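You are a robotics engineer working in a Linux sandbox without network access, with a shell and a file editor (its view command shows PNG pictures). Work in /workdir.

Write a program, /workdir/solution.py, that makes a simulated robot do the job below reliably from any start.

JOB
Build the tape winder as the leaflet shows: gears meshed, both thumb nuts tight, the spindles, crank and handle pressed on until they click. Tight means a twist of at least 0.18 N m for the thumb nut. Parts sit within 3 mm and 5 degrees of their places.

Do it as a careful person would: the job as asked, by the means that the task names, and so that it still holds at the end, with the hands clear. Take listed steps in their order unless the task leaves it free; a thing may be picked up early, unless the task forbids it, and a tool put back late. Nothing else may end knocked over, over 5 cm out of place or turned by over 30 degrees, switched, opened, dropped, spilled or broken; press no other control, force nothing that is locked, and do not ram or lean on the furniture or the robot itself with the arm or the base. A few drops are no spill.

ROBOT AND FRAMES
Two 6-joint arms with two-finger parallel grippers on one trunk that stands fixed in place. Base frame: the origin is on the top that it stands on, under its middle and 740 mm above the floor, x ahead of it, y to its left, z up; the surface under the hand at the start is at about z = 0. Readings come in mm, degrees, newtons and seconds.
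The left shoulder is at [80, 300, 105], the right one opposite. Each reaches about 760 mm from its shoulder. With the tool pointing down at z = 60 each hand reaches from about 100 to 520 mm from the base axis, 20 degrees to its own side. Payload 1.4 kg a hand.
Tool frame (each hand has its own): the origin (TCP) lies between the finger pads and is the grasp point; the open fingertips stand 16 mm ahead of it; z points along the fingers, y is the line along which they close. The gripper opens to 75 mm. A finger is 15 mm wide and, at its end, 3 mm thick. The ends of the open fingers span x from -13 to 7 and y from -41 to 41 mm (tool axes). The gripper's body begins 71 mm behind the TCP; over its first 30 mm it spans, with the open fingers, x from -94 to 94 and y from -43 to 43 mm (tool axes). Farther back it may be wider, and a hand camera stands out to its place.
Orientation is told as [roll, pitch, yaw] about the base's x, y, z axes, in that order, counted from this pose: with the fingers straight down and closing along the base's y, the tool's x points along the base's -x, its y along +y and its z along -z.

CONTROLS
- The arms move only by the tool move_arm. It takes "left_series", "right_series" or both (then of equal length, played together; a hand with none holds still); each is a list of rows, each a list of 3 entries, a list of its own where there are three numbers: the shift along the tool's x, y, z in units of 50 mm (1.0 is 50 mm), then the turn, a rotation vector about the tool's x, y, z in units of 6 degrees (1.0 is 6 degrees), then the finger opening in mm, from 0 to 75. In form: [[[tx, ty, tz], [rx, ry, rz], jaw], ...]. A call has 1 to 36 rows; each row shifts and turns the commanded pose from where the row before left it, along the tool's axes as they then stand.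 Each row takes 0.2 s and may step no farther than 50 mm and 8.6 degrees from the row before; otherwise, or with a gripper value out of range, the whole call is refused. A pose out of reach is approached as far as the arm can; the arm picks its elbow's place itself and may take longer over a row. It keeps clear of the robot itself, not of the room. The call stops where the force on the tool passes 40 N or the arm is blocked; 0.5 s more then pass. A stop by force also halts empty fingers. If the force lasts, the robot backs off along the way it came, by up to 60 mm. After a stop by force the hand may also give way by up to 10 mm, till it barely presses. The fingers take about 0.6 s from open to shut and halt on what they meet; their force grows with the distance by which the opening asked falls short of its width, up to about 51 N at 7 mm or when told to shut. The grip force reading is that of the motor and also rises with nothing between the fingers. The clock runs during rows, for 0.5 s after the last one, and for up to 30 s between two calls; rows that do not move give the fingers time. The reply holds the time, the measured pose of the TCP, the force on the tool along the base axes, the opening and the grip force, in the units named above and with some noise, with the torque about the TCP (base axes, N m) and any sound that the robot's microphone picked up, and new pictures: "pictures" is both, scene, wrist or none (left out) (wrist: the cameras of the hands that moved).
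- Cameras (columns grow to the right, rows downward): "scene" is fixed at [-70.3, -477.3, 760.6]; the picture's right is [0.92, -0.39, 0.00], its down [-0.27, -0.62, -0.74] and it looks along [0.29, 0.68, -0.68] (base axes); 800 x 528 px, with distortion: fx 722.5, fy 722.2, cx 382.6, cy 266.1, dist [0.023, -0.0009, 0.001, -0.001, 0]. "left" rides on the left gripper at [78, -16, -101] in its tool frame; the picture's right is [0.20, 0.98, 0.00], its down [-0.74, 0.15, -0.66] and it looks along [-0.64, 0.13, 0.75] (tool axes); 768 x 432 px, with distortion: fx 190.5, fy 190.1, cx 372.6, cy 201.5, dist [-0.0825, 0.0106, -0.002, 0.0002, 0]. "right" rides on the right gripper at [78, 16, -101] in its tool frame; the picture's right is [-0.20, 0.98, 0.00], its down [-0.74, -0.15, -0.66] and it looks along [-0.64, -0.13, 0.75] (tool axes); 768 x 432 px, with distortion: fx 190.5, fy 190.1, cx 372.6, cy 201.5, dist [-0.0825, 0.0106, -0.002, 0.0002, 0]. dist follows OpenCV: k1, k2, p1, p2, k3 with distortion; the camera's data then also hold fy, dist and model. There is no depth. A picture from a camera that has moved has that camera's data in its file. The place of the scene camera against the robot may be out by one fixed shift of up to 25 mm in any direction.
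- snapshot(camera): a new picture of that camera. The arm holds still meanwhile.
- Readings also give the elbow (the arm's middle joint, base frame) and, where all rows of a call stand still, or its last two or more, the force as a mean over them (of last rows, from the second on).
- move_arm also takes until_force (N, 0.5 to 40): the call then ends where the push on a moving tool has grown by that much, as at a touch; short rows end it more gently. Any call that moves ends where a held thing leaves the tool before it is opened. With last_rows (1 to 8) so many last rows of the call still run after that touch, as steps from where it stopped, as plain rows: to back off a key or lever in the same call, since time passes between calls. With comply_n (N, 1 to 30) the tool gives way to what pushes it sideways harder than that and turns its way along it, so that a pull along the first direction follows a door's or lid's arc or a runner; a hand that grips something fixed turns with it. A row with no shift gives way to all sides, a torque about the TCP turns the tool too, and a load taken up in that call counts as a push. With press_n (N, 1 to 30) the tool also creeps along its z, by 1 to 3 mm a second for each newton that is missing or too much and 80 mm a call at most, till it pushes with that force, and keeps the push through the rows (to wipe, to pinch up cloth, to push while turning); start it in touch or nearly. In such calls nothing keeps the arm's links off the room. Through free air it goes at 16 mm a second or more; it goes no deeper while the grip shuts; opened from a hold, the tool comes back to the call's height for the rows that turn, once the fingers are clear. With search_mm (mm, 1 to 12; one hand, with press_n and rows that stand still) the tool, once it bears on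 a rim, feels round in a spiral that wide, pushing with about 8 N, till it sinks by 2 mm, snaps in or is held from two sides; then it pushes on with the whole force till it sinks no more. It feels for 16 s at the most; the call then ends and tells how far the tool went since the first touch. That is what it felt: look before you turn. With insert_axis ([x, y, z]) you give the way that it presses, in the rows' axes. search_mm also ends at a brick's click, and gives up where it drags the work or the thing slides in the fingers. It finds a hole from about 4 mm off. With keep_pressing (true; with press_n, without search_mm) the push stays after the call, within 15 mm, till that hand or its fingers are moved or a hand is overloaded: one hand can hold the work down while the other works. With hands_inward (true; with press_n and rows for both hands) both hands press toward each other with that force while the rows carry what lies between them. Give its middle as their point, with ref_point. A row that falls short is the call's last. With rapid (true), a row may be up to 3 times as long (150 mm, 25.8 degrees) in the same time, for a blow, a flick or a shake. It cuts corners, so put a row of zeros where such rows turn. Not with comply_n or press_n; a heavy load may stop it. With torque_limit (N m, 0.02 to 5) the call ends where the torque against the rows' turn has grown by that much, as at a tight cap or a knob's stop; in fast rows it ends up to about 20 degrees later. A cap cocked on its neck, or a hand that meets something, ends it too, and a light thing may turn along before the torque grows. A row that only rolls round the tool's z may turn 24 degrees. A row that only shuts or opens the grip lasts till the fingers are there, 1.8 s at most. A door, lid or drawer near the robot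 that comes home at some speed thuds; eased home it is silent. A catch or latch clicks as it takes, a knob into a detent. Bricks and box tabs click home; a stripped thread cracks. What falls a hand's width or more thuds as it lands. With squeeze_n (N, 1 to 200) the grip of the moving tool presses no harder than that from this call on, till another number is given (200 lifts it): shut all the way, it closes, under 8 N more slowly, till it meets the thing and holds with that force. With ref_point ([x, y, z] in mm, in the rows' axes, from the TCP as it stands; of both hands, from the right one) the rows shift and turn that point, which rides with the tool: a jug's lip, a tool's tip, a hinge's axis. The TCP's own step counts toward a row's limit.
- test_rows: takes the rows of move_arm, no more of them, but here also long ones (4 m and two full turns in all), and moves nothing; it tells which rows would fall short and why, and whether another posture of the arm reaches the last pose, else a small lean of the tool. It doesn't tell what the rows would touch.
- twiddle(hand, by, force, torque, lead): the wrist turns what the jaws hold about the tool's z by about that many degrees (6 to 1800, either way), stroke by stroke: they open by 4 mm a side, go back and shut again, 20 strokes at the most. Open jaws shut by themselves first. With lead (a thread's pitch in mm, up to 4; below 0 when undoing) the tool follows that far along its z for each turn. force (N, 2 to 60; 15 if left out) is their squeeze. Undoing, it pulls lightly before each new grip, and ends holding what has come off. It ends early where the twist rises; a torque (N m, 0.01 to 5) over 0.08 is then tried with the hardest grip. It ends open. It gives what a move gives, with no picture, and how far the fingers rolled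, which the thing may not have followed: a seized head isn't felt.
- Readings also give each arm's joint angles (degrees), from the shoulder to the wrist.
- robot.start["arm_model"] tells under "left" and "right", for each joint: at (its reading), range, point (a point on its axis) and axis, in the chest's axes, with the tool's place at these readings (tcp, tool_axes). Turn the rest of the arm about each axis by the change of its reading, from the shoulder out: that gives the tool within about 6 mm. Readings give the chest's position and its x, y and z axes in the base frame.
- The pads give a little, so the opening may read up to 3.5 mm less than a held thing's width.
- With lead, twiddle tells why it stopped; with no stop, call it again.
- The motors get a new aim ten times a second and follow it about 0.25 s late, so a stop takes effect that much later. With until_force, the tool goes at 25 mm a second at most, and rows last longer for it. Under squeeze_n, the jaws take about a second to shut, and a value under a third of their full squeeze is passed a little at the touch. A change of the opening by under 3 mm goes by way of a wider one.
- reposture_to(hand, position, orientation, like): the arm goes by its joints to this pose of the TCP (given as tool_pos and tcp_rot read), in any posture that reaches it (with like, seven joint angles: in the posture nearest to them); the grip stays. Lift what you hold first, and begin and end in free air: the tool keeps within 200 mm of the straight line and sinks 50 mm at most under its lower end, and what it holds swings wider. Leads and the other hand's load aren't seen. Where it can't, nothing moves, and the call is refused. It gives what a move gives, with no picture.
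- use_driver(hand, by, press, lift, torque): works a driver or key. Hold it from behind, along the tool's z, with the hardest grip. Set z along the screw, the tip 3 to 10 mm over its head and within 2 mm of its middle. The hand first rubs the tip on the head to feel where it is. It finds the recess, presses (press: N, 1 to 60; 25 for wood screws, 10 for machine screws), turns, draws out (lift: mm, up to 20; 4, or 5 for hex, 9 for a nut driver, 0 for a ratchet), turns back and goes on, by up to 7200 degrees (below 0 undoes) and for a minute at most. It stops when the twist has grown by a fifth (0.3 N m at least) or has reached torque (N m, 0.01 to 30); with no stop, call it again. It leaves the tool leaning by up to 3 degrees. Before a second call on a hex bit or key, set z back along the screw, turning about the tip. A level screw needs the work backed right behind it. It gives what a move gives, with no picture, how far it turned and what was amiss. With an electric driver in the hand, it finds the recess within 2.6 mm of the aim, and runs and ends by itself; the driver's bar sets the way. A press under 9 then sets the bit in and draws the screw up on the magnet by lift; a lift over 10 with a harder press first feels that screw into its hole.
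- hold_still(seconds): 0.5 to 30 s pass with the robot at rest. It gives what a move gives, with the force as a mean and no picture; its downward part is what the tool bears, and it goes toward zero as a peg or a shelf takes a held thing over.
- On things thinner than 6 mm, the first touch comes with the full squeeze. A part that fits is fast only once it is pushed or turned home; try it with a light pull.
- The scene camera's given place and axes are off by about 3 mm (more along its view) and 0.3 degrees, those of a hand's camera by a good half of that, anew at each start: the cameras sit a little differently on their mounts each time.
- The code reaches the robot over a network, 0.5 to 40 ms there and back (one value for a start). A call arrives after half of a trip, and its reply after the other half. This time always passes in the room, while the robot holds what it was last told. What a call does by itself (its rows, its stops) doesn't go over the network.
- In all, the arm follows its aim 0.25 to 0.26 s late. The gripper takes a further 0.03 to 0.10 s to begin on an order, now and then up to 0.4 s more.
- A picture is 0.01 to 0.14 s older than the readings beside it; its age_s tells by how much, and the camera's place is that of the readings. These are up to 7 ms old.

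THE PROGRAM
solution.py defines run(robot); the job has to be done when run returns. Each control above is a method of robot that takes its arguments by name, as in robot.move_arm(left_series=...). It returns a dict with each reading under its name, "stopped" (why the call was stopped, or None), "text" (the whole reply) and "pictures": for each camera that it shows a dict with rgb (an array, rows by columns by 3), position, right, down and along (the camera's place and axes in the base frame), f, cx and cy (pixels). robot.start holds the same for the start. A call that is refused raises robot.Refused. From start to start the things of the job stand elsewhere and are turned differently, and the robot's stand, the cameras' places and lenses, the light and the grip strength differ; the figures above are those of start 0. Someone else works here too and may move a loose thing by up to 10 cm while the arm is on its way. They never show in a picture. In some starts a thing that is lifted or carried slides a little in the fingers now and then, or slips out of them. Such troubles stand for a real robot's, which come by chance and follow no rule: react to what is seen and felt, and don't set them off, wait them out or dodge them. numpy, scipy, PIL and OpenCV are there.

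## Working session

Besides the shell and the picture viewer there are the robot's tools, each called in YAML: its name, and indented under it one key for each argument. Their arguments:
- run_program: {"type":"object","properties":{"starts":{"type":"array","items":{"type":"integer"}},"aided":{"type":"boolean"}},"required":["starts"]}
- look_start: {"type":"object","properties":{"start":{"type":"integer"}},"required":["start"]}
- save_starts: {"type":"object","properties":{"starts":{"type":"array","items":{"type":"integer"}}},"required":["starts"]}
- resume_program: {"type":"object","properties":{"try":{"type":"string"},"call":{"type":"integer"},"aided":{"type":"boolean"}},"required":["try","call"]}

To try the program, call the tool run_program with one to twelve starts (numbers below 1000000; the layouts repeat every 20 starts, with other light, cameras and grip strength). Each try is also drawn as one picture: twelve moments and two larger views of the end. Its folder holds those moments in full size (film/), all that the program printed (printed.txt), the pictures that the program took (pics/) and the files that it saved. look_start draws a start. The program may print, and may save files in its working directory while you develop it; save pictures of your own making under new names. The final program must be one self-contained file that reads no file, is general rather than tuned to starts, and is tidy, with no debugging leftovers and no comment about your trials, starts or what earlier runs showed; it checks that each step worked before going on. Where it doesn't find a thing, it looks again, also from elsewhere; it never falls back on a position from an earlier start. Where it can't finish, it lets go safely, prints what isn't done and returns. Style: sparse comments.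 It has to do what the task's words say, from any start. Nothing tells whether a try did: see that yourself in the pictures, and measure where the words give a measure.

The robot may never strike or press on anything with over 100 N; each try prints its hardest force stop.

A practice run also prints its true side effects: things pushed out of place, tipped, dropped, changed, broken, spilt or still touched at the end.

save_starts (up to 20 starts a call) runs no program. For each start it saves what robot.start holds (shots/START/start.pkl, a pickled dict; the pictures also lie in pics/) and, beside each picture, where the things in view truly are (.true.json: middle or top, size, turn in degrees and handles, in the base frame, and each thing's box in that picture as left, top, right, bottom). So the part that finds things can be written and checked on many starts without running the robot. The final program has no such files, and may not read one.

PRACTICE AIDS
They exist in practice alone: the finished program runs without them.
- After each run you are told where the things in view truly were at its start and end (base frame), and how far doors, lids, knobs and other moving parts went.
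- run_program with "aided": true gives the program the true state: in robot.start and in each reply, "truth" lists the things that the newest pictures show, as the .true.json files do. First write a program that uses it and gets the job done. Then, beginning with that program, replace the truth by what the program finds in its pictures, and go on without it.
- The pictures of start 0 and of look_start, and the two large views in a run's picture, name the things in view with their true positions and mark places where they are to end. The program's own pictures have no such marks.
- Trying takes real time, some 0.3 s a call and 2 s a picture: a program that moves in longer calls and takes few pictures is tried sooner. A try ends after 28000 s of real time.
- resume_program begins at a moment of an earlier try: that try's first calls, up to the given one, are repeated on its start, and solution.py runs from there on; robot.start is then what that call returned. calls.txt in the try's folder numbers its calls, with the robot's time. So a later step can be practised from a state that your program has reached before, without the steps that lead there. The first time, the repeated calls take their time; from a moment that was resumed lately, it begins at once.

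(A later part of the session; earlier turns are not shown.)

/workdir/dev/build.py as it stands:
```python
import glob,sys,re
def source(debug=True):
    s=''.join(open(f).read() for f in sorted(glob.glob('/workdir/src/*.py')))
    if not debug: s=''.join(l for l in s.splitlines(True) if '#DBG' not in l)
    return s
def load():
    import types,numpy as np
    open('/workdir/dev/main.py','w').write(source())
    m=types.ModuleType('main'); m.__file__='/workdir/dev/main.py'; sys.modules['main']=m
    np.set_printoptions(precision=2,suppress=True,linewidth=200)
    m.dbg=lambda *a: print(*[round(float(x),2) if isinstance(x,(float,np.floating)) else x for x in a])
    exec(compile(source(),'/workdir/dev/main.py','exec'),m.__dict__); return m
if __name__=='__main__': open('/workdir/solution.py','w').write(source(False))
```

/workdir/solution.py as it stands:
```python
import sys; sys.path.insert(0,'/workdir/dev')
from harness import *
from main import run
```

```bash
cd /workdir && cat src/f_job.py
```

```text
# ---------------------------------------------------------------- the job

OVERHEAD = 98.
LOOKOUTS = [(270, 190, 140, 0, 0), (300, 30, 120, -45, 0), (290, 170, 120, -80, 0), (290, 200, 120, 70, 0),
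            (300, 450, 120, 25, 0), (320, 150, 120, -10, 20)]
FURTHER = [(200, 110, 150, -55, 0), (350, 300, 140, 0, 0), (340, -90, 130, -55, 15), (290, 560, 130, 50, 0),
           (200, 400, 150, 35, 0), (400, 90, 130, -30, 5), (190, -60, 140, -70, 0), (400, 480, 130, 25, 5)]
# The crank goes on with its end over the double gear's hub, which bears it while the handle is pressed on.
CRANK_SEAT, CRANK_AT_REST = upright([*STUDS[2], 46], 120 * DEG), 300 * DEG
NUT_SEAT, THREAD, PITCH = 60.1, 7.3, 1.25

# The leaflet's steps: the part, its seat on the base, and the height at which it starts to go on.
STEPS = [*[(BEARING, upright([*p, 17.5]), 23.2) for p in STUDS],
         (SPINDLE_GEAR, upright([*STUDS[0], 17.5]), 24.5),
         (CRANK_GEAR, upright([*STUDS[2], 17.5]), 24.5),
         (DOUBLE_GEAR, upright([*STUDS[1], 17.5]), 28.),
         *[(PILLAR, upright([*p, PLATE]), ROD_TOP) for p in RODS],
         (DECK, upright([RODS[0][0], 0, 50]), ROD_TOP),
         *[(WASHER, upright([*p, 58.1]), ROD_TOP) for p in RODS],
         *[(NUT, upright([*p, NUT_SEAT + THREAD]), ROD_TOP) for p in RODS],
         (IDLER, upright([RODS[0][0], PEG, 58.1]), 63.5),
         (DRIVE, upright([*STUDS[0], 58.2]), 63.5),
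         (CRANK, CRANK_SEAT, 55.5),
         (HANDLE, CRANK_SEAT @ pose((0, -CRANK_ARM, 8.2)), 66.)]
NUT_GRIP, STROKE, TWIST = tool_pose((0, 0, 7 + TIP)), 106, .29
CLICKING = (IDLER, DRIVE, CRANK, HANDLE)
# Parts that go on another one with some play: that one, the point on it, and how far it may tilt and turn.
RIDERS = {IDLER: (DECK, (0, PEG, 8.1), (0, 0, 1)), CRANK: (CRANK_GEAR, (0, 0, 38), (1.2, 1.2, 0)),
          HANDLE: (CRANK, (0, -CRANK_ARM, 8.2), (0, 0, 3))}


def clearance(tool, jaw, points):
    """Roughly the least distance from the points to the fingers and the gripper's body."""
    x, y, z = at(inv(tool), points).T
    y = np.abs(y) - jaw / 2
    thick, back = np.interp(z, [-55, -10, 16], [26, 7, 3]), np.interp(z, [-45, -10, 2, 16], [-45, -25, -17, -5.5])
    fingers = np.max([x - 7, back - x, -y, y - thick, z - TIP], 0)
    housing = np.max([np.abs(x) - 94, y + jaw / 2 - 50, z + 66], 0)
    return min(fingers.min(), housing.min() - 4)


def borne_out(view, body, least=.25):
    return (view.supports.get(body) or 0) > .45 and view.agreement.get(body, 0) > least


class Builder:
    def __init__(self, robot):
        self.robot, self.arm = robot, Arm(robot)
        self.world = World(self.arm)
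        self.held, self.likeness, self.mounted, self.sources = None, 0., [], {}

    @property
    def base(self):
        return self.world.place_of(self.world.base)

    # Looking

    def look(self, view=None, fingers=False):
        """Takes in the last picture, gives up loose parts that have gone, and looks out for all that is missing."""
        world, view = self.world, view or self.world.view()
        for body, support in world.see(view, fingers).items():
            near = body.parent is None and (fingers or norm(body.T[:3, 3] - view.eye) < 300)
            if near and support is not None and support < (.35 if fingers else .08):
                dbg("gone", body.kind.name, body.index, support)  #DBG
                world.lose(body, rough=False)
        if world.discover(view, [b for b in world.bodies if b.T is None]):
            world.see(view, fingers)
        deck = world.body(DECK)
        if deck.T is not None and deck.parent is None and borne_out(view, deck) and view.reversed_deck(deck.T):
            deck.T = deck.T @ upright((0, 0, 0), np.pi)
            dbg("deck reversed")  #DBG
        dbg_view(self, view)  #DBG
        return view

    def visit(self, x, y, z, yaw, lean):
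        goal = tool_pose((x, y, z + 25 * bool(self.held)), yaw * DEG, lean * DEG)
        self.arm.follow(self.arm.route(goal), still=2, picture=True)
        return self.look(fingers=self.arm.width > 74)

    def survey(self):
        """Looks round, then goes through the same pictures again with what they taught about the arm."""
        world = self.world
        views = [self.visit(*lookout) for lookout in LOOKOUTS]
        world.forget()
        for view in views:
            self.look(view, True)
        self.arm.limits[1, 3] -= max(0, world.x[3] - .5 * DEG)  # the wrist meets its stop that much sooner
        dbg("cal", world.x[:6] / DEG, world.x[6], world.x[7:12] / DEG, world.x[12:15], world.x[15:18] / DEG, world.fingers.T[:3, 3])  #DBG

    def search(self, body):
        """Looks for the body from one lookout after another, unless its place is known."""
        if body.T is not None:
            return
        self.rise()
        body.rough = True
        last = (self.world.tool()[:3, 3] if body.last is None else body.last)[:2]
        for lookout in sorted(LOOKOUTS + FURTHER, key=lambda p: norm(p[:2] - last)):
            self.visit(*lookout)
            if body.T is not None:
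                return
        raise Trouble(f"the {body.kind.name} is nowhere in sight")

    def askance(self, tool):
        """The pose rolled about the fingers, to the side where the wrist has more room, for a second view."""
        return tool @ upright((0, 0, 0), np.copysign(70 * DEG, self.arm.ik(tool)[5]))

    def off(self, body, seat):
        """How far the body is from the seat, in mm and degrees."""
        return between(seat, inv(self.base) @ self.world.place_of(body)) / spread(1, 1)

    # Moving

    def over(self, goal):
        """The pose above the goal at which the hand and its load clear everything on the table."""
        points = [[7, 0, TIP], [-5.5, 0, TIP]]
        if self.held:
            points = np.vstack([points, at(self.held.T, self.held.kind.points)])
        return raised(goal, max(0, OVERHEAD - at(goal, points)[:, 2].min()))

    def rise(self):
        self.arm.follow(self.arm.route(self.world.reading_for(self.over(self.world.tool())), pace=10))

    def hover(self, goal, **options):
        """Goes up, across and down to the goal."""
        here, stops = self.world.tool(), [raised(goal, 14)]
        if norm((goal - here)[:2, 3]) > 12 or norm(between(here, goal)[3:]) > 10 * DEG:
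            stops = [self.over(here), self.over(stops[0])] + stops
        way = self.arm.route(*map(self.world.reading_for, stops))
        if self.arm.settle(self.world.reading_for(goal), way, **options)["stopped"]:
            raise Trouble("the hand was stopped on its way")

    def align(self, goal, within=.7):
        """Brings the tool to rest at the goal, closely across and roughly in height."""
        read = self.world.reading_for(goal)
        for attempt in range(5):
            error = between(self.arm.read, read)
            dbg("  align", error[:3], error[3:] / DEG)  #DBG
            across, height, turn = norm(error[:2]), abs(error[2]), norm(error[3:])
            if across < within + .15 * attempt and height < 2.5 + attempt and turn < .8 * DEG:
                break
            self.arm.settle(nudged(read, -error * (.35 if attempt and norm(error[:3]) < 2 else 0)))

    def shift(self, height, **options):
        """Goes straight up or down by the height."""
        return self.arm.glide(self.world.reading_for(raised(self.world.tool(), height)), **options)

    def descend(self, goal, beyond):
        """Goes down to a grip, in small steps where the joints stick. Returns how far short it ends."""
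        world, arm, gaps = self.world, self.arm, []
        self.shift(goal[2, 3] + 1.5 - world.tool()[2, 3])
        for _ in range(7):
            left = between(world.tool(), goal)[:3]
            dbg("  at grip", left)  #DBG
            gaps.append(-left[2])
            aside = left[:2] * .7 * (norm(left[:2]) > 1.8)
            if left[2] > beyond:
                self.shift(1)
            elif (left[2] < -.9 or aside.any()) and (len(gaps) < 4 or np.ptp(gaps[-4:]) > 1.2):
                arm.play([nudged(arm.aim, np.r_[aside, np.clip(left[2], -2.2, 0), 0, 0, 0])] * 2)
            else:
                break
        return world.tool()[2, 3] - goal[2, 3]

    def press(self, force, depth, pace=3.):
        """Goes down till the push has grown by the force, and eases off."""
        arm = self.arm
        aim, read = arm.aim, arm.read  #DBG
        reply = self.shift(-depth - 1.3 * force - 3, pace=pace, touching=True, until_force=force)
        if not reply["stopped"]:
            arm.play(line(arm.aim, raised(arm.aim, arm.read[2, 3] - arm.aim[2, 3])))
        dbg("  press", force, bool(reply["stopped"]), reply["left_force"], between(read, arm.read)[:3], between(aim, arm.aim)[:3])  #DBG

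    def roll(self, place, grip, start, end, drop=0., step=7., **options):
        """Turns the tool from one yaw to another about an upright axis; `grip` is its pose on that axis at yaw 0."""
        yaws = np.linspace(start, end, int(abs(end - start) / (step * DEG)) + 2)[1:]
        goals = [upright(place - UP * drop * min(1, (i + 1) / 2), yaw) @ grip for i, yaw in enumerate(yaws)]
        return self.arm.follow(self.world.angles_for(goals), rapid=step > 8, **options)

    # Choosing grips

    def obstacles(self, but):
        return np.vstack([at(self.world.place_of(b), b.kind.points) for b in self.world.known() if b is not but])

    def cost(self, tool, jaw, points, headroom):
        """How awkward a tool pose is: out of reach, close to things, far round, or with the camera by the shoulder."""
        arm = self.arm
        read = self.world.reading_for(raised(tool, headroom + 10))
        q = arm.ik(read)
        miss = between(arm.fk(q), read)
        margin = min((q - arm.limits[0]).min(), (arm.limits[1] - q).min()) / DEG
        return (20 * norm(miss / spread(1, 1)) + 2 * max(0, 4 - margin) + max(0, 55 - q[2] / DEG) / 2
                + max(0, 9 - clearance(tool, jaw, points)) ** 2 / 2 + abs(q[5]) / DEG / 30
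                + max(0, 85 - norm(at(tool, [78, 0, -101])[:2] - arm.pivots[0, :2])))

    def grip_on(self, body, yaw, lean=0.):
        tool = tool_pose((0, 0, 0), yaw, lean)
        tip = tool[:3, :3] @ [.5, 0, TIP]
        tool[:3, 3] = at(self.world.place_of(body), [0, 0, body.kind.tips + 6.5 * np.sin(lean)]) - tip
        return tool

    def seat_costs(self, kind, hold, seat, travel, points):
        """Cost and tool yaw for each way in which a part, held like that, can be brought to its seat."""
        goal = self.base @ seat
        poses = [goal] if kind.turns else [upright(goal[:3, 3], self.arm.radial(goal) + turn * DEG - heading(inv(hold)))
                                           for turn in range(-80, 81, 16)]
        return [(self.cost(T @ inv(hold), kind.width + 9, points, travel + 4), heading(T @ inv(hold))) for T in poses]

    def choose_grip(self, body, seat, travel):
        """Yaw and lean of the tool, to suit the arm both where the part lies and at its seat."""
        kind, points, T = body.kind, self.obstacles(body), self.world.place_of(body)
        yaws = self.arm.radial(T) + np.arange(-80, 81, 20) * DEG
        if kind.turns:
            leeway = (0,) if kind is DECK else (-20, 0, 20)
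            yaws = [heading(T) + (side + off) * DEG for side in (-90, 90) for off in leeway]
        best = (np.inf,)
        for lean in np.arange(0, 33, 4) * DEG:
            later = None
            for yaw in yaws:
                grip = self.grip_on(body, yaw, lean)
                if kind.turns or later is None:
                    later = min(self.seat_costs(kind, inv(grip) @ T, seat, travel, points))[0]
                now = self.cost(grip, kind.width + 14, points, kind.height - kind.tips + 5)
                best = min(best, (now + later + lean / DEG / 2, yaw, lean))
            if best[0] < lean / DEG / 2 + 4 + 12 * kind.turns:
                break
        dbg("grip", kind.name, best[0], best[1] / DEG, best[2] / DEG, self.arm.ik(self.grip_on(body, *best[1:])) / DEG)  #DBG
        return best[1:]

    def choose_yaw(self, body, seat, travel, tried):
        """The seat, turned to suit the arm if the held part is round, and to give a fresh view after a miss."""
        options = self.seat_costs(body.kind, body.T, seat, travel, self.obstacles(body))
        _, yaw = min(options, key=lambda o: o[0] + sum(5 * max(0, 1 - abs(wrap(o[1] - old))) for old in tried))
        dbg("yaw", _)  #DBG
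        tried.append(yaw)
        return seat if body.kind.turns else upright(seat[:3, 3], yaw - heading(inv(body.T)) - heading(self.base))

    # One part

    def pick(self, body, seat, travel):
        world, arm, kind = self.world, self.arm, body.kind
        yaw, lean = self.choose_grip(body, seat, travel)
        rise = kind.height - kind.tips + 5
        for extra, doubt in ((28, 4), (0, .3)) if body.rough else ((0, (1, 1, .1)),):
            above = raised(self.grip_on(body, yaw, lean), rise + extra)
            self.hover(self.askance(above) if extra else above, jaw=kind.width + 14, picture=True)
            world.loosen(body, spread(doubt, 0))
            expected = body.T
            view = self.look()
            dbg("  above", None if body.T is None else (body.T - expected)[:3, 3], view.supports.get(body), view.agreement.get(body))  #DBG
            if body.T is not None and not borne_out(view, body, .15):
                world.lose(body)
            moved = None if body.T is None else between(expected, body.T)
            if moved is None or norm(moved[:3]) > 15 or kind.turns and abs(moved[5]) > .3:
                raise Trouble("it is not where it was")
        grip = self.grip_on(body, yaw, lean)
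        self.align(raised(grip, rise), 1.)
        if self.descend(grip, np.clip(kind.tips + 1, 2, 5)) > 3 - min(kind.tips, 0):
            world.lose(body)
            raise Trouble("something is in the fingers' way")
        arm.wait(2, jaw=0, picture=True, squeeze_n=200)
        if abs(arm.width + 1 - kind.width) > 3.5:
            world.lose(body)
            raise Trouble("the fingers missed it")
        place = world.tool() @ self.centred(body)
        if body.parent is None:
            body.T[:2, 3] = place[:2, 3]
            world.loosen(body, spread((1, 1, .2), (.5, .5, 4 * kind.turns)))
            self.likeness = self.look().agreement.get(body, 0)
        if body.T is None:
            body.T = place
        if body.parent is None:
            self.sources[kind] = body.T
        world.set(body, self.centred(body), spread((.4, .15, .5), (.5, 1, .5)), TOOL)
        self.held, arm.load = body, kind.width
        arm.sounds.clear()
        dbg("  held", self.likeness, arm.width, arm.reply["left_grasp_force"], body.T[:3, 3], "was", (inv(world.tool()) @ place)[:3, 3])  #DBG
        self.shift(14)

    def centred(self, body):
        """The body's pose on the tool once the fingers have shut on it."""
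        T = inv(self.world.tool()) @ self.world.place_of(body)
        T[1, 3] = self.world.fingers.T[1, 3]
        return T
< truncated lines 286-345 >
...ht push till its teeth drop between those of both neighbours."""
        world = self.world
        yaw, way = heading(world.place_of(body)), -np.sign(self.arm.q[5] + 1e-6)
        self.arm.glide(world.reading_for(self.poised(body, seat, 7.5)), pace=2.5, touching=True, still=2)
        for turn in np.array([8] * 5 + [-8] * 8 + [8] * 3) * way * DEG:
            off = self.off(body, seat)
            dbg("  mesh", off)  #DBG
            if off[2] < 5.5 or norm(off[:2]) > 3.5:
                break
            place = at(self.base @ seat, [0, 0, min(off[2], 9.5) - 3.5])
            self.roll(place, inv(body.T), yaw, yaw + turn, touching=True, still=2)
            yaw += turn

    def clicked(self, body):
        return body.kind in CLICKING and any("snap" in sound for sound in self.arm.sounds)

    def push_home(self, body, seat, travel, leeway):
        """Presses the body down, harder if it sticks on the way. Tells whether it got home."""
        kind, left = body.kind, self.off(body, seat)[2]
        home = 10 if kind is WASHER else min(5, .62 * travel)
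        for force in (6, 8, 11, 14) if kind in CLICKING else (6, 8, 11):
            self.press(force, max(left, 0), 4. if left > 20 else 2.5)
            *aside, left = self.off(body, seat)[:3]
            dbg("  in", self.off(body, seat), *self.arm.sounds)  #DBG
            if self.clicked(body):
                return True
            if norm(aside) > leeway or force > 6 and left > max(travel - 2, home + .8):
                return False
            if kind not in CLICKING and left < (home if force > 6 else home - 2.5):
                return True
        return False

    def insert(self, body, seat, travel, miss):
        """Tries the seat, then points round it that lie that far off."""
        for k in range(5):
            aside = np.r_[spin(UP * (k * np.pi / 2 + miss))[:2, 0] * miss * (k > 0), 0, 0, 0, 0]
            if k:
                self.shift(travel + 6 - self.off(body, seat)[2])
            self.align(self.poised(body, nudged(seat, aside), travel + 4))
            dbg("  over", self.off(body, seat), aside[:2])  #DBG
            if body.kind is DOUBLE_GEAR:
                self.mesh(body, seat)
            if self.push_home(body, seat, travel, 3.3 + miss / 2):
                return
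            if not miss:
                break
        raise Trouble("it does not go on")

    def release(self, body, seat):
        """Lets go, and checks from above that the body sits on its seat."""
        world, kind = self.world, body.kind
        left = upright(seat[:3, 3], heading(inv(self.base) @ world.place_of(body)))
        self.held = self.arm.load = None
        self.arm.wait(2, jaw=kind.width + 9)
        play = 2 if kind is HANDLE else .3
        sigma = spread((play, play, 2), (1, 1, 3 * bool(kind.teeth or kind.turns)))
        world.set(body, left, sigma, world.base)
        self.shift(max(25, kind.height - kind.tips + 12), still=2, picture=True)
        for again in (False, True):
            if again:
                self.hover(self.askance(raised(world.tool(), 10)), picture=True)
            view = self.look()
            if not borne_out(view, body):
                world.relocate(view, body, [raised(left, z) for z in (0, 4, 8, 13)], sigma)
            dbg("  left at", self.off(body, seat), view.supports.get(body), view.agreement.get(body))  #DBG
            if borne_out(view, body) or self.clicked(body):
                break
        if self.clicked(body):
            return
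        if not borne_out(view, body, .18):
            world.lose(body)
            raise Trouble("it did not stay where it was put")
        if self.off(body, seat)[2] > 2.5:
            raise Trouble("it stands too high")

    def recover(self):
        """Gets the hand clear after a mishap, with its load if it still has one."""
        if self.held and not self.arm.load:
            self.world.lose(self.held)
            self.held = None
        if not self.held and self.arm.jaw < self.arm.width - 2:
            self.arm.wait(2, jaw=self.arm.width + 10)
        self.rise()

    def mount(self, kind, seat, entry):
        world = self.world
        body = min((b for b in world.bodies if b.kind is kind and b not in self.mounted),
                   key=lambda b: np.inf if b.T is None else norm(b.T[:2, 3] - self.arm.pivots[0, :2]))
        travel, tried = entry - seat[2, 3], []
        for _ in range(10):
            try:
                self.search(world.base)
                self.search(body)
                if self.held is not body:
                    self.pick(body, seat, travel)
                leaning = -body.T[2, 2] < np.cos(10 * DEG)
                if kind is HANDLE and leaning or kind in (IDLER, DRIVE) and len(tried) in (2, 5):
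                    self.put_down(self.sources[NUT][:3, 3])
                    self.pick(body, seat, travel)
                miss = (0, 1.6, 2.8)[len(tried) % 3]
                turned = self.choose_yaw(body, seat, travel, tried)
                if kind in RIDERS:
                    self.look_at_carrier(body, turned)
                self.present(body, self.on_carrier(kind, turned), travel)
                aimed = self.on_carrier(kind, turned)
                self.insert(body, aimed, travel, miss)
                self.release(body, aimed)
                self.mounted.append(body)
                dbg_mark("placed " + kind.name)  #DBG
                return body
            except Trouble as why:
                print(f"{kind.name}: {why}")
                dbg("TROUBLE", kind.name, why)  #DBG
                self.recover()
        raise Trouble(f"the {kind.name} is not in place")

    # A nut, given by the point on the base at which its underside is reckoned to be

    def swing(self, point, turn, **options):
        """Turns the hand about the rod, to that many degrees from the arm's direction. Returns how far it went."""
        place = at(self.base, point)
        out = self.arm.radial(pose(place))
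        start = wrap(heading(self.world.tool()) - out)
        self.roll(place, NUT_GRIP, out + start, out + turn * DEG, **options)
        return start - wrap(heading(self.world.tool()) - out)

    def take_nut(self, point, squeeze, look):
        """Swings the open fingers back, high enough to clear the deck's rib, and shuts them on the nut."""
        world, arm = self.world, self.arm
        clear = np.r_[point[:2], max(point[2] + .7, NUT_SEAT + 5.5)]
        lift = at(self.base @ pose(clear), NUT_GRIP[:3, 3])[2] - world.tool()[2, 3]
        if lift > 3:
            self.shift(lift)
        self.swing(clear, STROKE, step=18, jaw=42, picture=look, still=2, torque_limit=.45)
        if arm.reply["stopped"]:
            raise Trouble("the fingers caught on something")
        if look:
            world.loosen(world.base, spread((1, 1, 0), (0, 0, 1)))
            self.check_base(self.look())
        goal = upright(at(self.base, point), heading(world.tool())) @ NUT_GRIP
        dbg("  nut", self.mounted[-1].T[:3, 3], between(world.tool(), goal)[:3], "base", self.base[:2, 3], heading(self.base) / DEG, arm.reply["time"])  #DBG
        if norm(between(world.tool(), goal)[:3]) > 2.5:
            arm.glide(world.reading_for(goal), pace=2)
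        arm.wait(1, jaw=0, squeeze_n=squeeze)
        if abs(arm.width + 1 - NUT.width) > 4:
            raise Trouble("the fingers missed it")

    def run_down(self, nut, point, idle):
        """Turns the nut on, stroke by stroke, till it stops. `idle` gathers the twist read while it runs free."""
        arm = self.arm
        for stroke in range(16):
            self.take_nut(point, 20, stroke % 5 == 0)
            step, limit = (15, .25) if point[2] > NUT_SEAT + 1.6 else (7, .12)
            turned = self.swing(point, -STROKE, step=step, drop=1.5, touching=True, torque_limit=limit)
            stopped, twist = arm.reply["stopped"], arm.reply["left_torque"][2]
            nut.T[2, 3] = point[2] = max(NUT_SEAT, point[2] - PITCH * turned / (2 * np.pi))
            self.world.loosen(nut, spread((0, 0, .3), 0))
            dbg("  stroke", turned / DEG, point[2] - NUT_SEAT, stopped, arm.reply["left_torque"], arm.reply["left_force"], arm.width)  #DBG
            arm.wait(1, jaw=34)
            if not stopped:
                idle.append(twist)
            elif point[2] < NUT_SEAT + 3:
                return
        raise Trouble("it does not come down")

    def tighten(self, point, idle):
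        """Turns on in small steps, with the hardest grip, till the twist read is well over the one asked."""
        arm = self.arm
        self.take_nut(point, 200, True)
        place, yaw, twists = at(self.base, point), heading(self.world.tool()), [0.]
        while len(twists) < 32 and np.mean(twists[-3:]) < TWIST:
            self.roll(place, NUT_GRIP, yaw, yaw - 4 * DEG, 1.5, touching=True, still=2)
            twists.append(arm.reply["left_torque"][2] - idle)
            yaw -= 4 * DEG
        dbg("  twists", np.array(twists), idle)  #DBG
        arm.play(line(arm.aim, arm.read))
        arm.wait(1, jaw=34)
        if np.mean(twists[-3:]) < TWIST:
            raise Trouble("it is not tight yet")
        print(f"thumb nut: tightened with {np.mean(twists[-2:]):.2f} N m")

    def screw(self, nut, seat):
        point, idle = seat[:3, 3].copy(), []
        for _ in range(4):
            try:
                self.search(self.world.base)
                place = at(self.base, point)
                above = upright(place + UP * 20, self.arm.radial(pose(place)) + STROKE * DEG)
                self.hover(above @ NUT_GRIP, jaw=42, picture=True)
                self.check_base(self.look())
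                self.shift(max(point[2], NUT_SEAT + 5) - point[2] - 19)
                self.run_down(nut, point, idle)
                self.tighten(point, np.median(idle or .1))
                self.shift(25)
                dbg_mark("tight")  #DBG
                return
            except Trouble as why:
                print(f"thumb nut: {why}")
                dbg("TROUBLE", "screw", why)  #DBG
                self.recover()
        raise Trouble("the thumb nut is not tight")

    # The crank

    def crank_angle(self):
        x, y = self.world.body(HANDLE).T[:2, 3] - STUDS[2]
        return np.arctan2(x, -y) % (2 * np.pi)

    def turn_hub(self):
        """Takes the crank by its hub, with its arm on the camera's side, and turns it. Returns the angle reached."""
        world, arm, grip = self.world, self.arm, tool_pose((0, 0, 3 + TIP))
        axis = self.base @ CRANK_SEAT
        out = arm.radial(axis)
        yaw = out + np.clip(wrap(heading(self.base) + self.crank_angle() + np.pi / 2 - out), -100 * DEG, 100 * DEG)
        self.hover(upright(axis[:3, 3] + UP * 16, yaw) @ grip, jaw=CRANK.width + 14, picture=True)
        self.check_base(self.look())
        place, turn = at(self.base, CRANK_SEAT[:3, 3]), CRANK_AT_REST - self.crank_angle()
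        goal = upright(place, yaw) @ grip
        self.align(raised(goal, 16))
        if self.descend(goal, 2) > 4:
            raise Trouble("something is in the fingers' way")
        arm.wait(1, jaw=0, squeeze_n=15)
        dbg("  hub", between(world.tool(), goal)[:3], arm.width, (yaw - out) / DEG, turn / DEG)  #DBG
        if abs(arm.width + 1 - CRANK.width) > 3.5:
            raise Trouble("the fingers missed it")
        yaw = heading(world.tool())
        self.roll(place, grip, yaw, yaw + turn, drop=1., step=5, touching=True, still=2, torque_limit=.2)
        dbg("  turned", world.tool()[:3, 3] - goal[:3, 3], arm.width, arm.reply["left_force"], arm.reply["left_torque"], arm.reply["stopped"])  #DBG
        arm.wait(1, jaw=CRANK.width + 14)
        return CRANK_AT_REST + wrap(heading(world.tool()) - yaw - turn)

    def turn_crank(self):
        """Turns the crank, on the side away from the deck, till it is seen to point as in the leaflet."""
        world, crank, handle = self.world, self.world.body(CRANK), self.world.body(HANDLE)
        for attempt in range(6):
            try:
                self.search(world.base)
                turned = upright(CRANK_SEAT[:3, 3], self.turn_hub())
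                world.set(crank, turned, spread((.3, .3, .5), (1.5, 1.5, 3)), world.base)
                world.set(handle, turned @ pose(RIDERS[HANDLE][1]), spread((2, 2, .7), (1.5, 1.5, 0)), world.base)
                self.shift(45, still=2, picture=True)
                view = self.look()
                dbg("crank off", (CRANK_AT_REST - self.crank_angle()) / DEG, wrap(CRANK_AT_REST - heading(crank.T)) / DEG, handle.T[:3, 3])  #DBG
                seen = borne_out(view, handle, .15) or borne_out(view, crank)
                if seen and abs(CRANK_AT_REST - self.crank_angle()) < (1.4 + .3 * attempt) * DEG:
                    return
            except Trouble as why:
                print(f"crank: {why}")
                dbg("TROUBLE", "turn", why)  #DBG
                self.recover()
        raise Trouble("the crank does not point as in the leaflet")

    # The whole

    def build(self, steps):
        """Works through the steps, striking off each one that is done."""
        while steps:
            kind, seat, entry = steps[0]
            body = self.mount(kind, seat, entry)
            if kind is NUT:
                self.screw(body, seat)
            if kind is HANDLE:
                self.turn_crank()
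            del steps[0]

    def inspect(self):
        """Looks the winder over from two sides. Returns the names of the outer parts that neither view bears out."""
        self.rise()
        self.arm.wait(1, jaw=75)
        x, y = self.base[:2, 3]
        views = [self.visit(x - 10, y + side, 135, yaw, 0) for side, yaw in ((-25, 0), (-10, -70))]
        outer = [b for b in self.mounted if b.kind not in (BEARING, SPINDLE_GEAR, PILLAR, WASHER)]
        dbg("final", [(b.kind.name, [(round(v.supports.get(b) or -1, 2), round(v.agreement.get(b, -1), 2)) for v in views]) for b in outer])  #DBG
        dbg("crank", heading(self.world.body(CRANK).T) / DEG)  #DBG
        return [b.kind.name for b in outer if not any(borne_out(view, b, .15) for view in views)]

    def withdraw(self):
        """Puts back whatever is still held and takes the hand clear."""
        if self.held:
            self.put_down(self.sources[self.held.kind][:3, 3])
        self.rise()
        self.arm.follow(self.arm.route(raised(self.arm.read, 30)), jaw=75)


def run(robot):
    builder, steps = Builder(robot), list(STEPS)
    builder = dbg_builder(robot)  #DBG
    try:
        builder.survey()
        builder.build(steps)
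        amiss = builder.inspect()
        print(f"Not seen in place at the end: {', '.join(amiss)}." if amiss else "The tape winder is built.")
    except (Trouble, robot.Refused) as why:
        print(f"Stopped: {why}. Not done: {', '.join(step[0].name for step in steps)}.")
    try:
        builder.withdraw()
    except (Trouble, robot.Refused):
        robot.move_arm(left_series=[[[0, 0, 0], [0, 0, 0], 75]])
```

```bash
cd /workdir && sed -n 284,348p src/f_job.py; cat dev/replay.py | head -60
```

```text
        T[1, 3] = self.world.fingers.T[1, 3]
        return T

    def put_down(self, place):
        """Stands the held body at a free place on the table, turned as it was found."""
        world, body = self.world, self.held
        self.hover(upright(place + UP * 10, heading(self.sources[body.kind])) @ inv(body.T))
        for force in (6, 8):
            gap = world.place_of(body)[2, 3] - place[2]
            if gap > 1.5:
                self.press(force, gap, 2.5)
        T = world.place_of(body)
        dbg("  put down", T[:3, 3] - place)  #DBG
        self.held = self.arm.load = None
        self.arm.wait(2, jaw=body.kind.width + 12)
        world.set(body, upright([*T[:2, 3], place[2]], heading(T)), spread((2, 2, .3), 0))
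        self.shift(body.kind.height - body.kind.tips + 8)

    def check_base(self, view):
        world, base = self.world, self.world.base
        if base.T is not None and not borne_out(view, base):
            world.relocate(view, base, [base.T], spread((8, 8, .2), (.1, .1, 5)))
        if base.T is None or not borne_out(view, base):
            world.lose(base)
            raise Trouble("the base is not where it was")

    def poised(self, body, seat, height):
        """The tool's pose with the held body that high over the seat."""
        return raised(self.base @ seat, height) @ inv(body.T)

    def look_at_carrier(self, body, seat):
        """Looks past the held body at the part that is to bear it."""
        carrier, _, play = RIDERS[body.kind]
        self.hover(self.over(self.poised(body, seat, 0) @ pose((0, -20, 0))), picture=True)
        self.world.loosen(self.world.body(carrier), spread((.4, .4, 0), play))
        self.check_base(self.look())

    def on_carrier(self, kind, seat):
        """The seat, moved along with the part that bears it if that one has play."""
        if kind not in RIDERS:
            return seat
        carrier, peg, _ = RIDERS[kind]
        return upright([*at(self.world.body(carrier).T, peg)[:2], seat[2, 3]], heading(seat))

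    def present(self, body, seat, travel):
        """Holds the body just over where it goes on, and looks at both."""
        world = self.world
        self.hover(self.poised(body, seat, travel + 4), picture=True)
        world.loosen(body, spread((.5, .1, 1), (.3, 2, .3)))
        world.loosen(world.base, spread((.5, .5, 0), (0, 0, .3)))
        before, view = body.T, self.look()
        self.check_base(view)
        if not borne_out(view, body, max(.25, .65 * self.likeness)) or norm((body.T - before)[:3, 3]) > 1.5:
            down = -world.tool()[2, :3]
            poses = [nudged(before, np.r_[down * slid, 0, turn * DEG, 0])
                     for slid in (0, 4, 8) for turn in (0, -10, 10)]
            world.relocate(view, body, [body.T] + poses, spread((1.5, .3, 2), (.5, 4, 1)))
        self.likeness = view.agreement.get(body, 0)
        dbg("  in hand", self.arm.width, body.T[:3, 3], between(body.T, pose(R=DOWN))[3:] / DEG, view.agreement.get(body), view.agreement.get(world.base))  #DBG

    def mesh(self, body, seat):
        """Twists the gear to and fro under a light push till its teeth drop between those of both neighbours."""
        world = self.world
        yaw, way = heading(world.place_of(body)), -np.sign(self.arm.q[5] + 1e-6)
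        self.arm.glide(world.reading_for(self.poised(body, seat, 7.5)), pace=2.5, touching=True, still=2)
"""Feeds a recorded run to the present code, keeping in step at pictures and presses."""
import sys; sys.path.insert(0,'/workdir/dev')
from off import *
from main import *
class End(BaseException): pass
class Tape:
    Refused=RuntimeError
    def __init__(s,run,n=0): s.C=calls(run); s.start=pickle.load(open(f'/workdir/runs/{run}/start.pkl','rb')); s.n=n; s.last=s.start
    def move_arm(s,**kw):
        typ=lambda k:'pic' if k.get('pictures')=='wrist' else 'press' if 'until_force' in k else ''
        n=s.n+1
        if typ(kw)=='pic':
            while n in s.C and typ(s.C[n][1])!='pic': n+=1
        elif typ(kw)=='press':
            while n in s.C and typ(s.C[n][1])=='': n+=1
        if n not in s.C: raise End
        if typ(s.C[n][1])==typ(kw): s.n=n; s.last=s.C[n][2]
        return s.last
def builder(run,ck=None):
    t=Tape(run,ck or 0); b=Builder(t); M.dbg_mark=lambda x:print('==',x,t.n)
    if ck: restore(b,pickle.load(open(f'/workdir/runs/{run}/ck/{ck:03d}.pkl','rb'))); b.arm.take(t.C[ck][2])
    return b
if __name__=='__main__':
    b=builder(sys.argv[1]); steps=eval(sys.argv[2]) if len(sys.argv)>2 else range(17)
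    try:
        b.survey()
        for i in steps: b.mount(*STEPS[i])
    except End: pass
    w=b.world; print('cal',w.x[:6]/DEG,w.x[6],w.x[7:12]/DEG,'base',w.base.T[:3,3],heading(w.base.T)/DEG)
```

```bash
cd /workdir && python3 dev/build.py && wc -l solution.py && grep -n "dbg\|DBG" solution.py; python3 -m pyflakes solution.py 2>&1 | head; python3 -c "
import ast;ast.parse(open('solution.py').read());print('ok')"; time python3 dev/replay.py 028_start86 "[0,1]" 2>&1 | tail -30
```

```text
1535 solution.py
python3.13: No module named pyflakes
ok
  align [0.23 1.29 0.83] [ 0.02 -0.1   0.19]
  align [0.53 0.49 1.13] [ 0.06  0.04 -0.11]
  at grip [ 0.02  0.96 -1.95]
  at grip [-0.27  1.14 -0.36]
  held 0.38 20.1 52.9 [ 1.88  0.17 15.81] was [ 1.94  0.35 15.78]
yaw 1.78
  in hand 20.0 [ 1.78  0.15 15.72] [ 0.15 -0.45 60.69] 0.5 0.89
  align [-2.13 -0.55 -1.37] [ 1.13 -0.22  0.23]
  align [ 0.57  0.05 -1.27] [ 0.16 -0.03 -0.11]
  over [-0.57 -0.12 10.97 -0.16  0.03  0.11] [0. 0.]
  press 6 True [-0.9, -0.4, -0.2] [ -0.3  -0.4 -10.9] [ 1.44 -1.03 -5.74]
  in [-0.95 -0.51  0.29 -0.22  0.46  0.14]
  left at [-0.   -0.01 -0.53  0.01 -0.1   0.14] 1.0 0.6
== placed bearing 18
grip bearing 0.22 -64.93 0.0 [64.93 38.14 75.05 66.81 90.    0.  ]
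  above [ 0.45 -0.4   0.  ] 1.0 0.55
  align [ 2.69 -0.04  0.48] [-0.69 -0.25  0.16]
  align [-0.61 -0.64 -0.32] [0.19 0.23 0.15]
  at grip [-1.27 -0.19 -0.18]
  held 0.44 20.6 52.8 [ 0.01  0.2  15.16] was [ 0.18 -0.27 15.15]
yaw 0.11
  in hand 20.6 [-0.08  0.2  15.11] [-0.05 -0.1  65.04] 0.33 0.86
  align [ 1.23  0.57 -0.91] [ 0.24  0.12 -0.02]
  align [-0.27 -0.23 -0.61] [ 0.13 -0.18  0.08]
  over [ 0.21  0.14 10.34 -0.14  0.18 -0.07] [0. 0.]
  press 6 True [1.5, -0.8, 1.2] [ 0.4 -0.7 -9.7] [ 1.92 -1.77 -4.78]
  in [ 0.64 -0.52  0.73 -0.14  0.18 -0.07]
  left at [-0.01 -0.08  0.1  -0.18 -0.06 -0.07] 1.0 0.61
== placed bearing 28
cal [ 0.02 -0.94  0.18  2.33 -1.75  2.66] -0.6945524417816202 [ 0.01 -0.36  0.44  0.68  0.78] base [277.98 191.5    0.01] 0.6840107393327297
real	0m21.920s
user	0m36.731s
sys	0m0.563s
```

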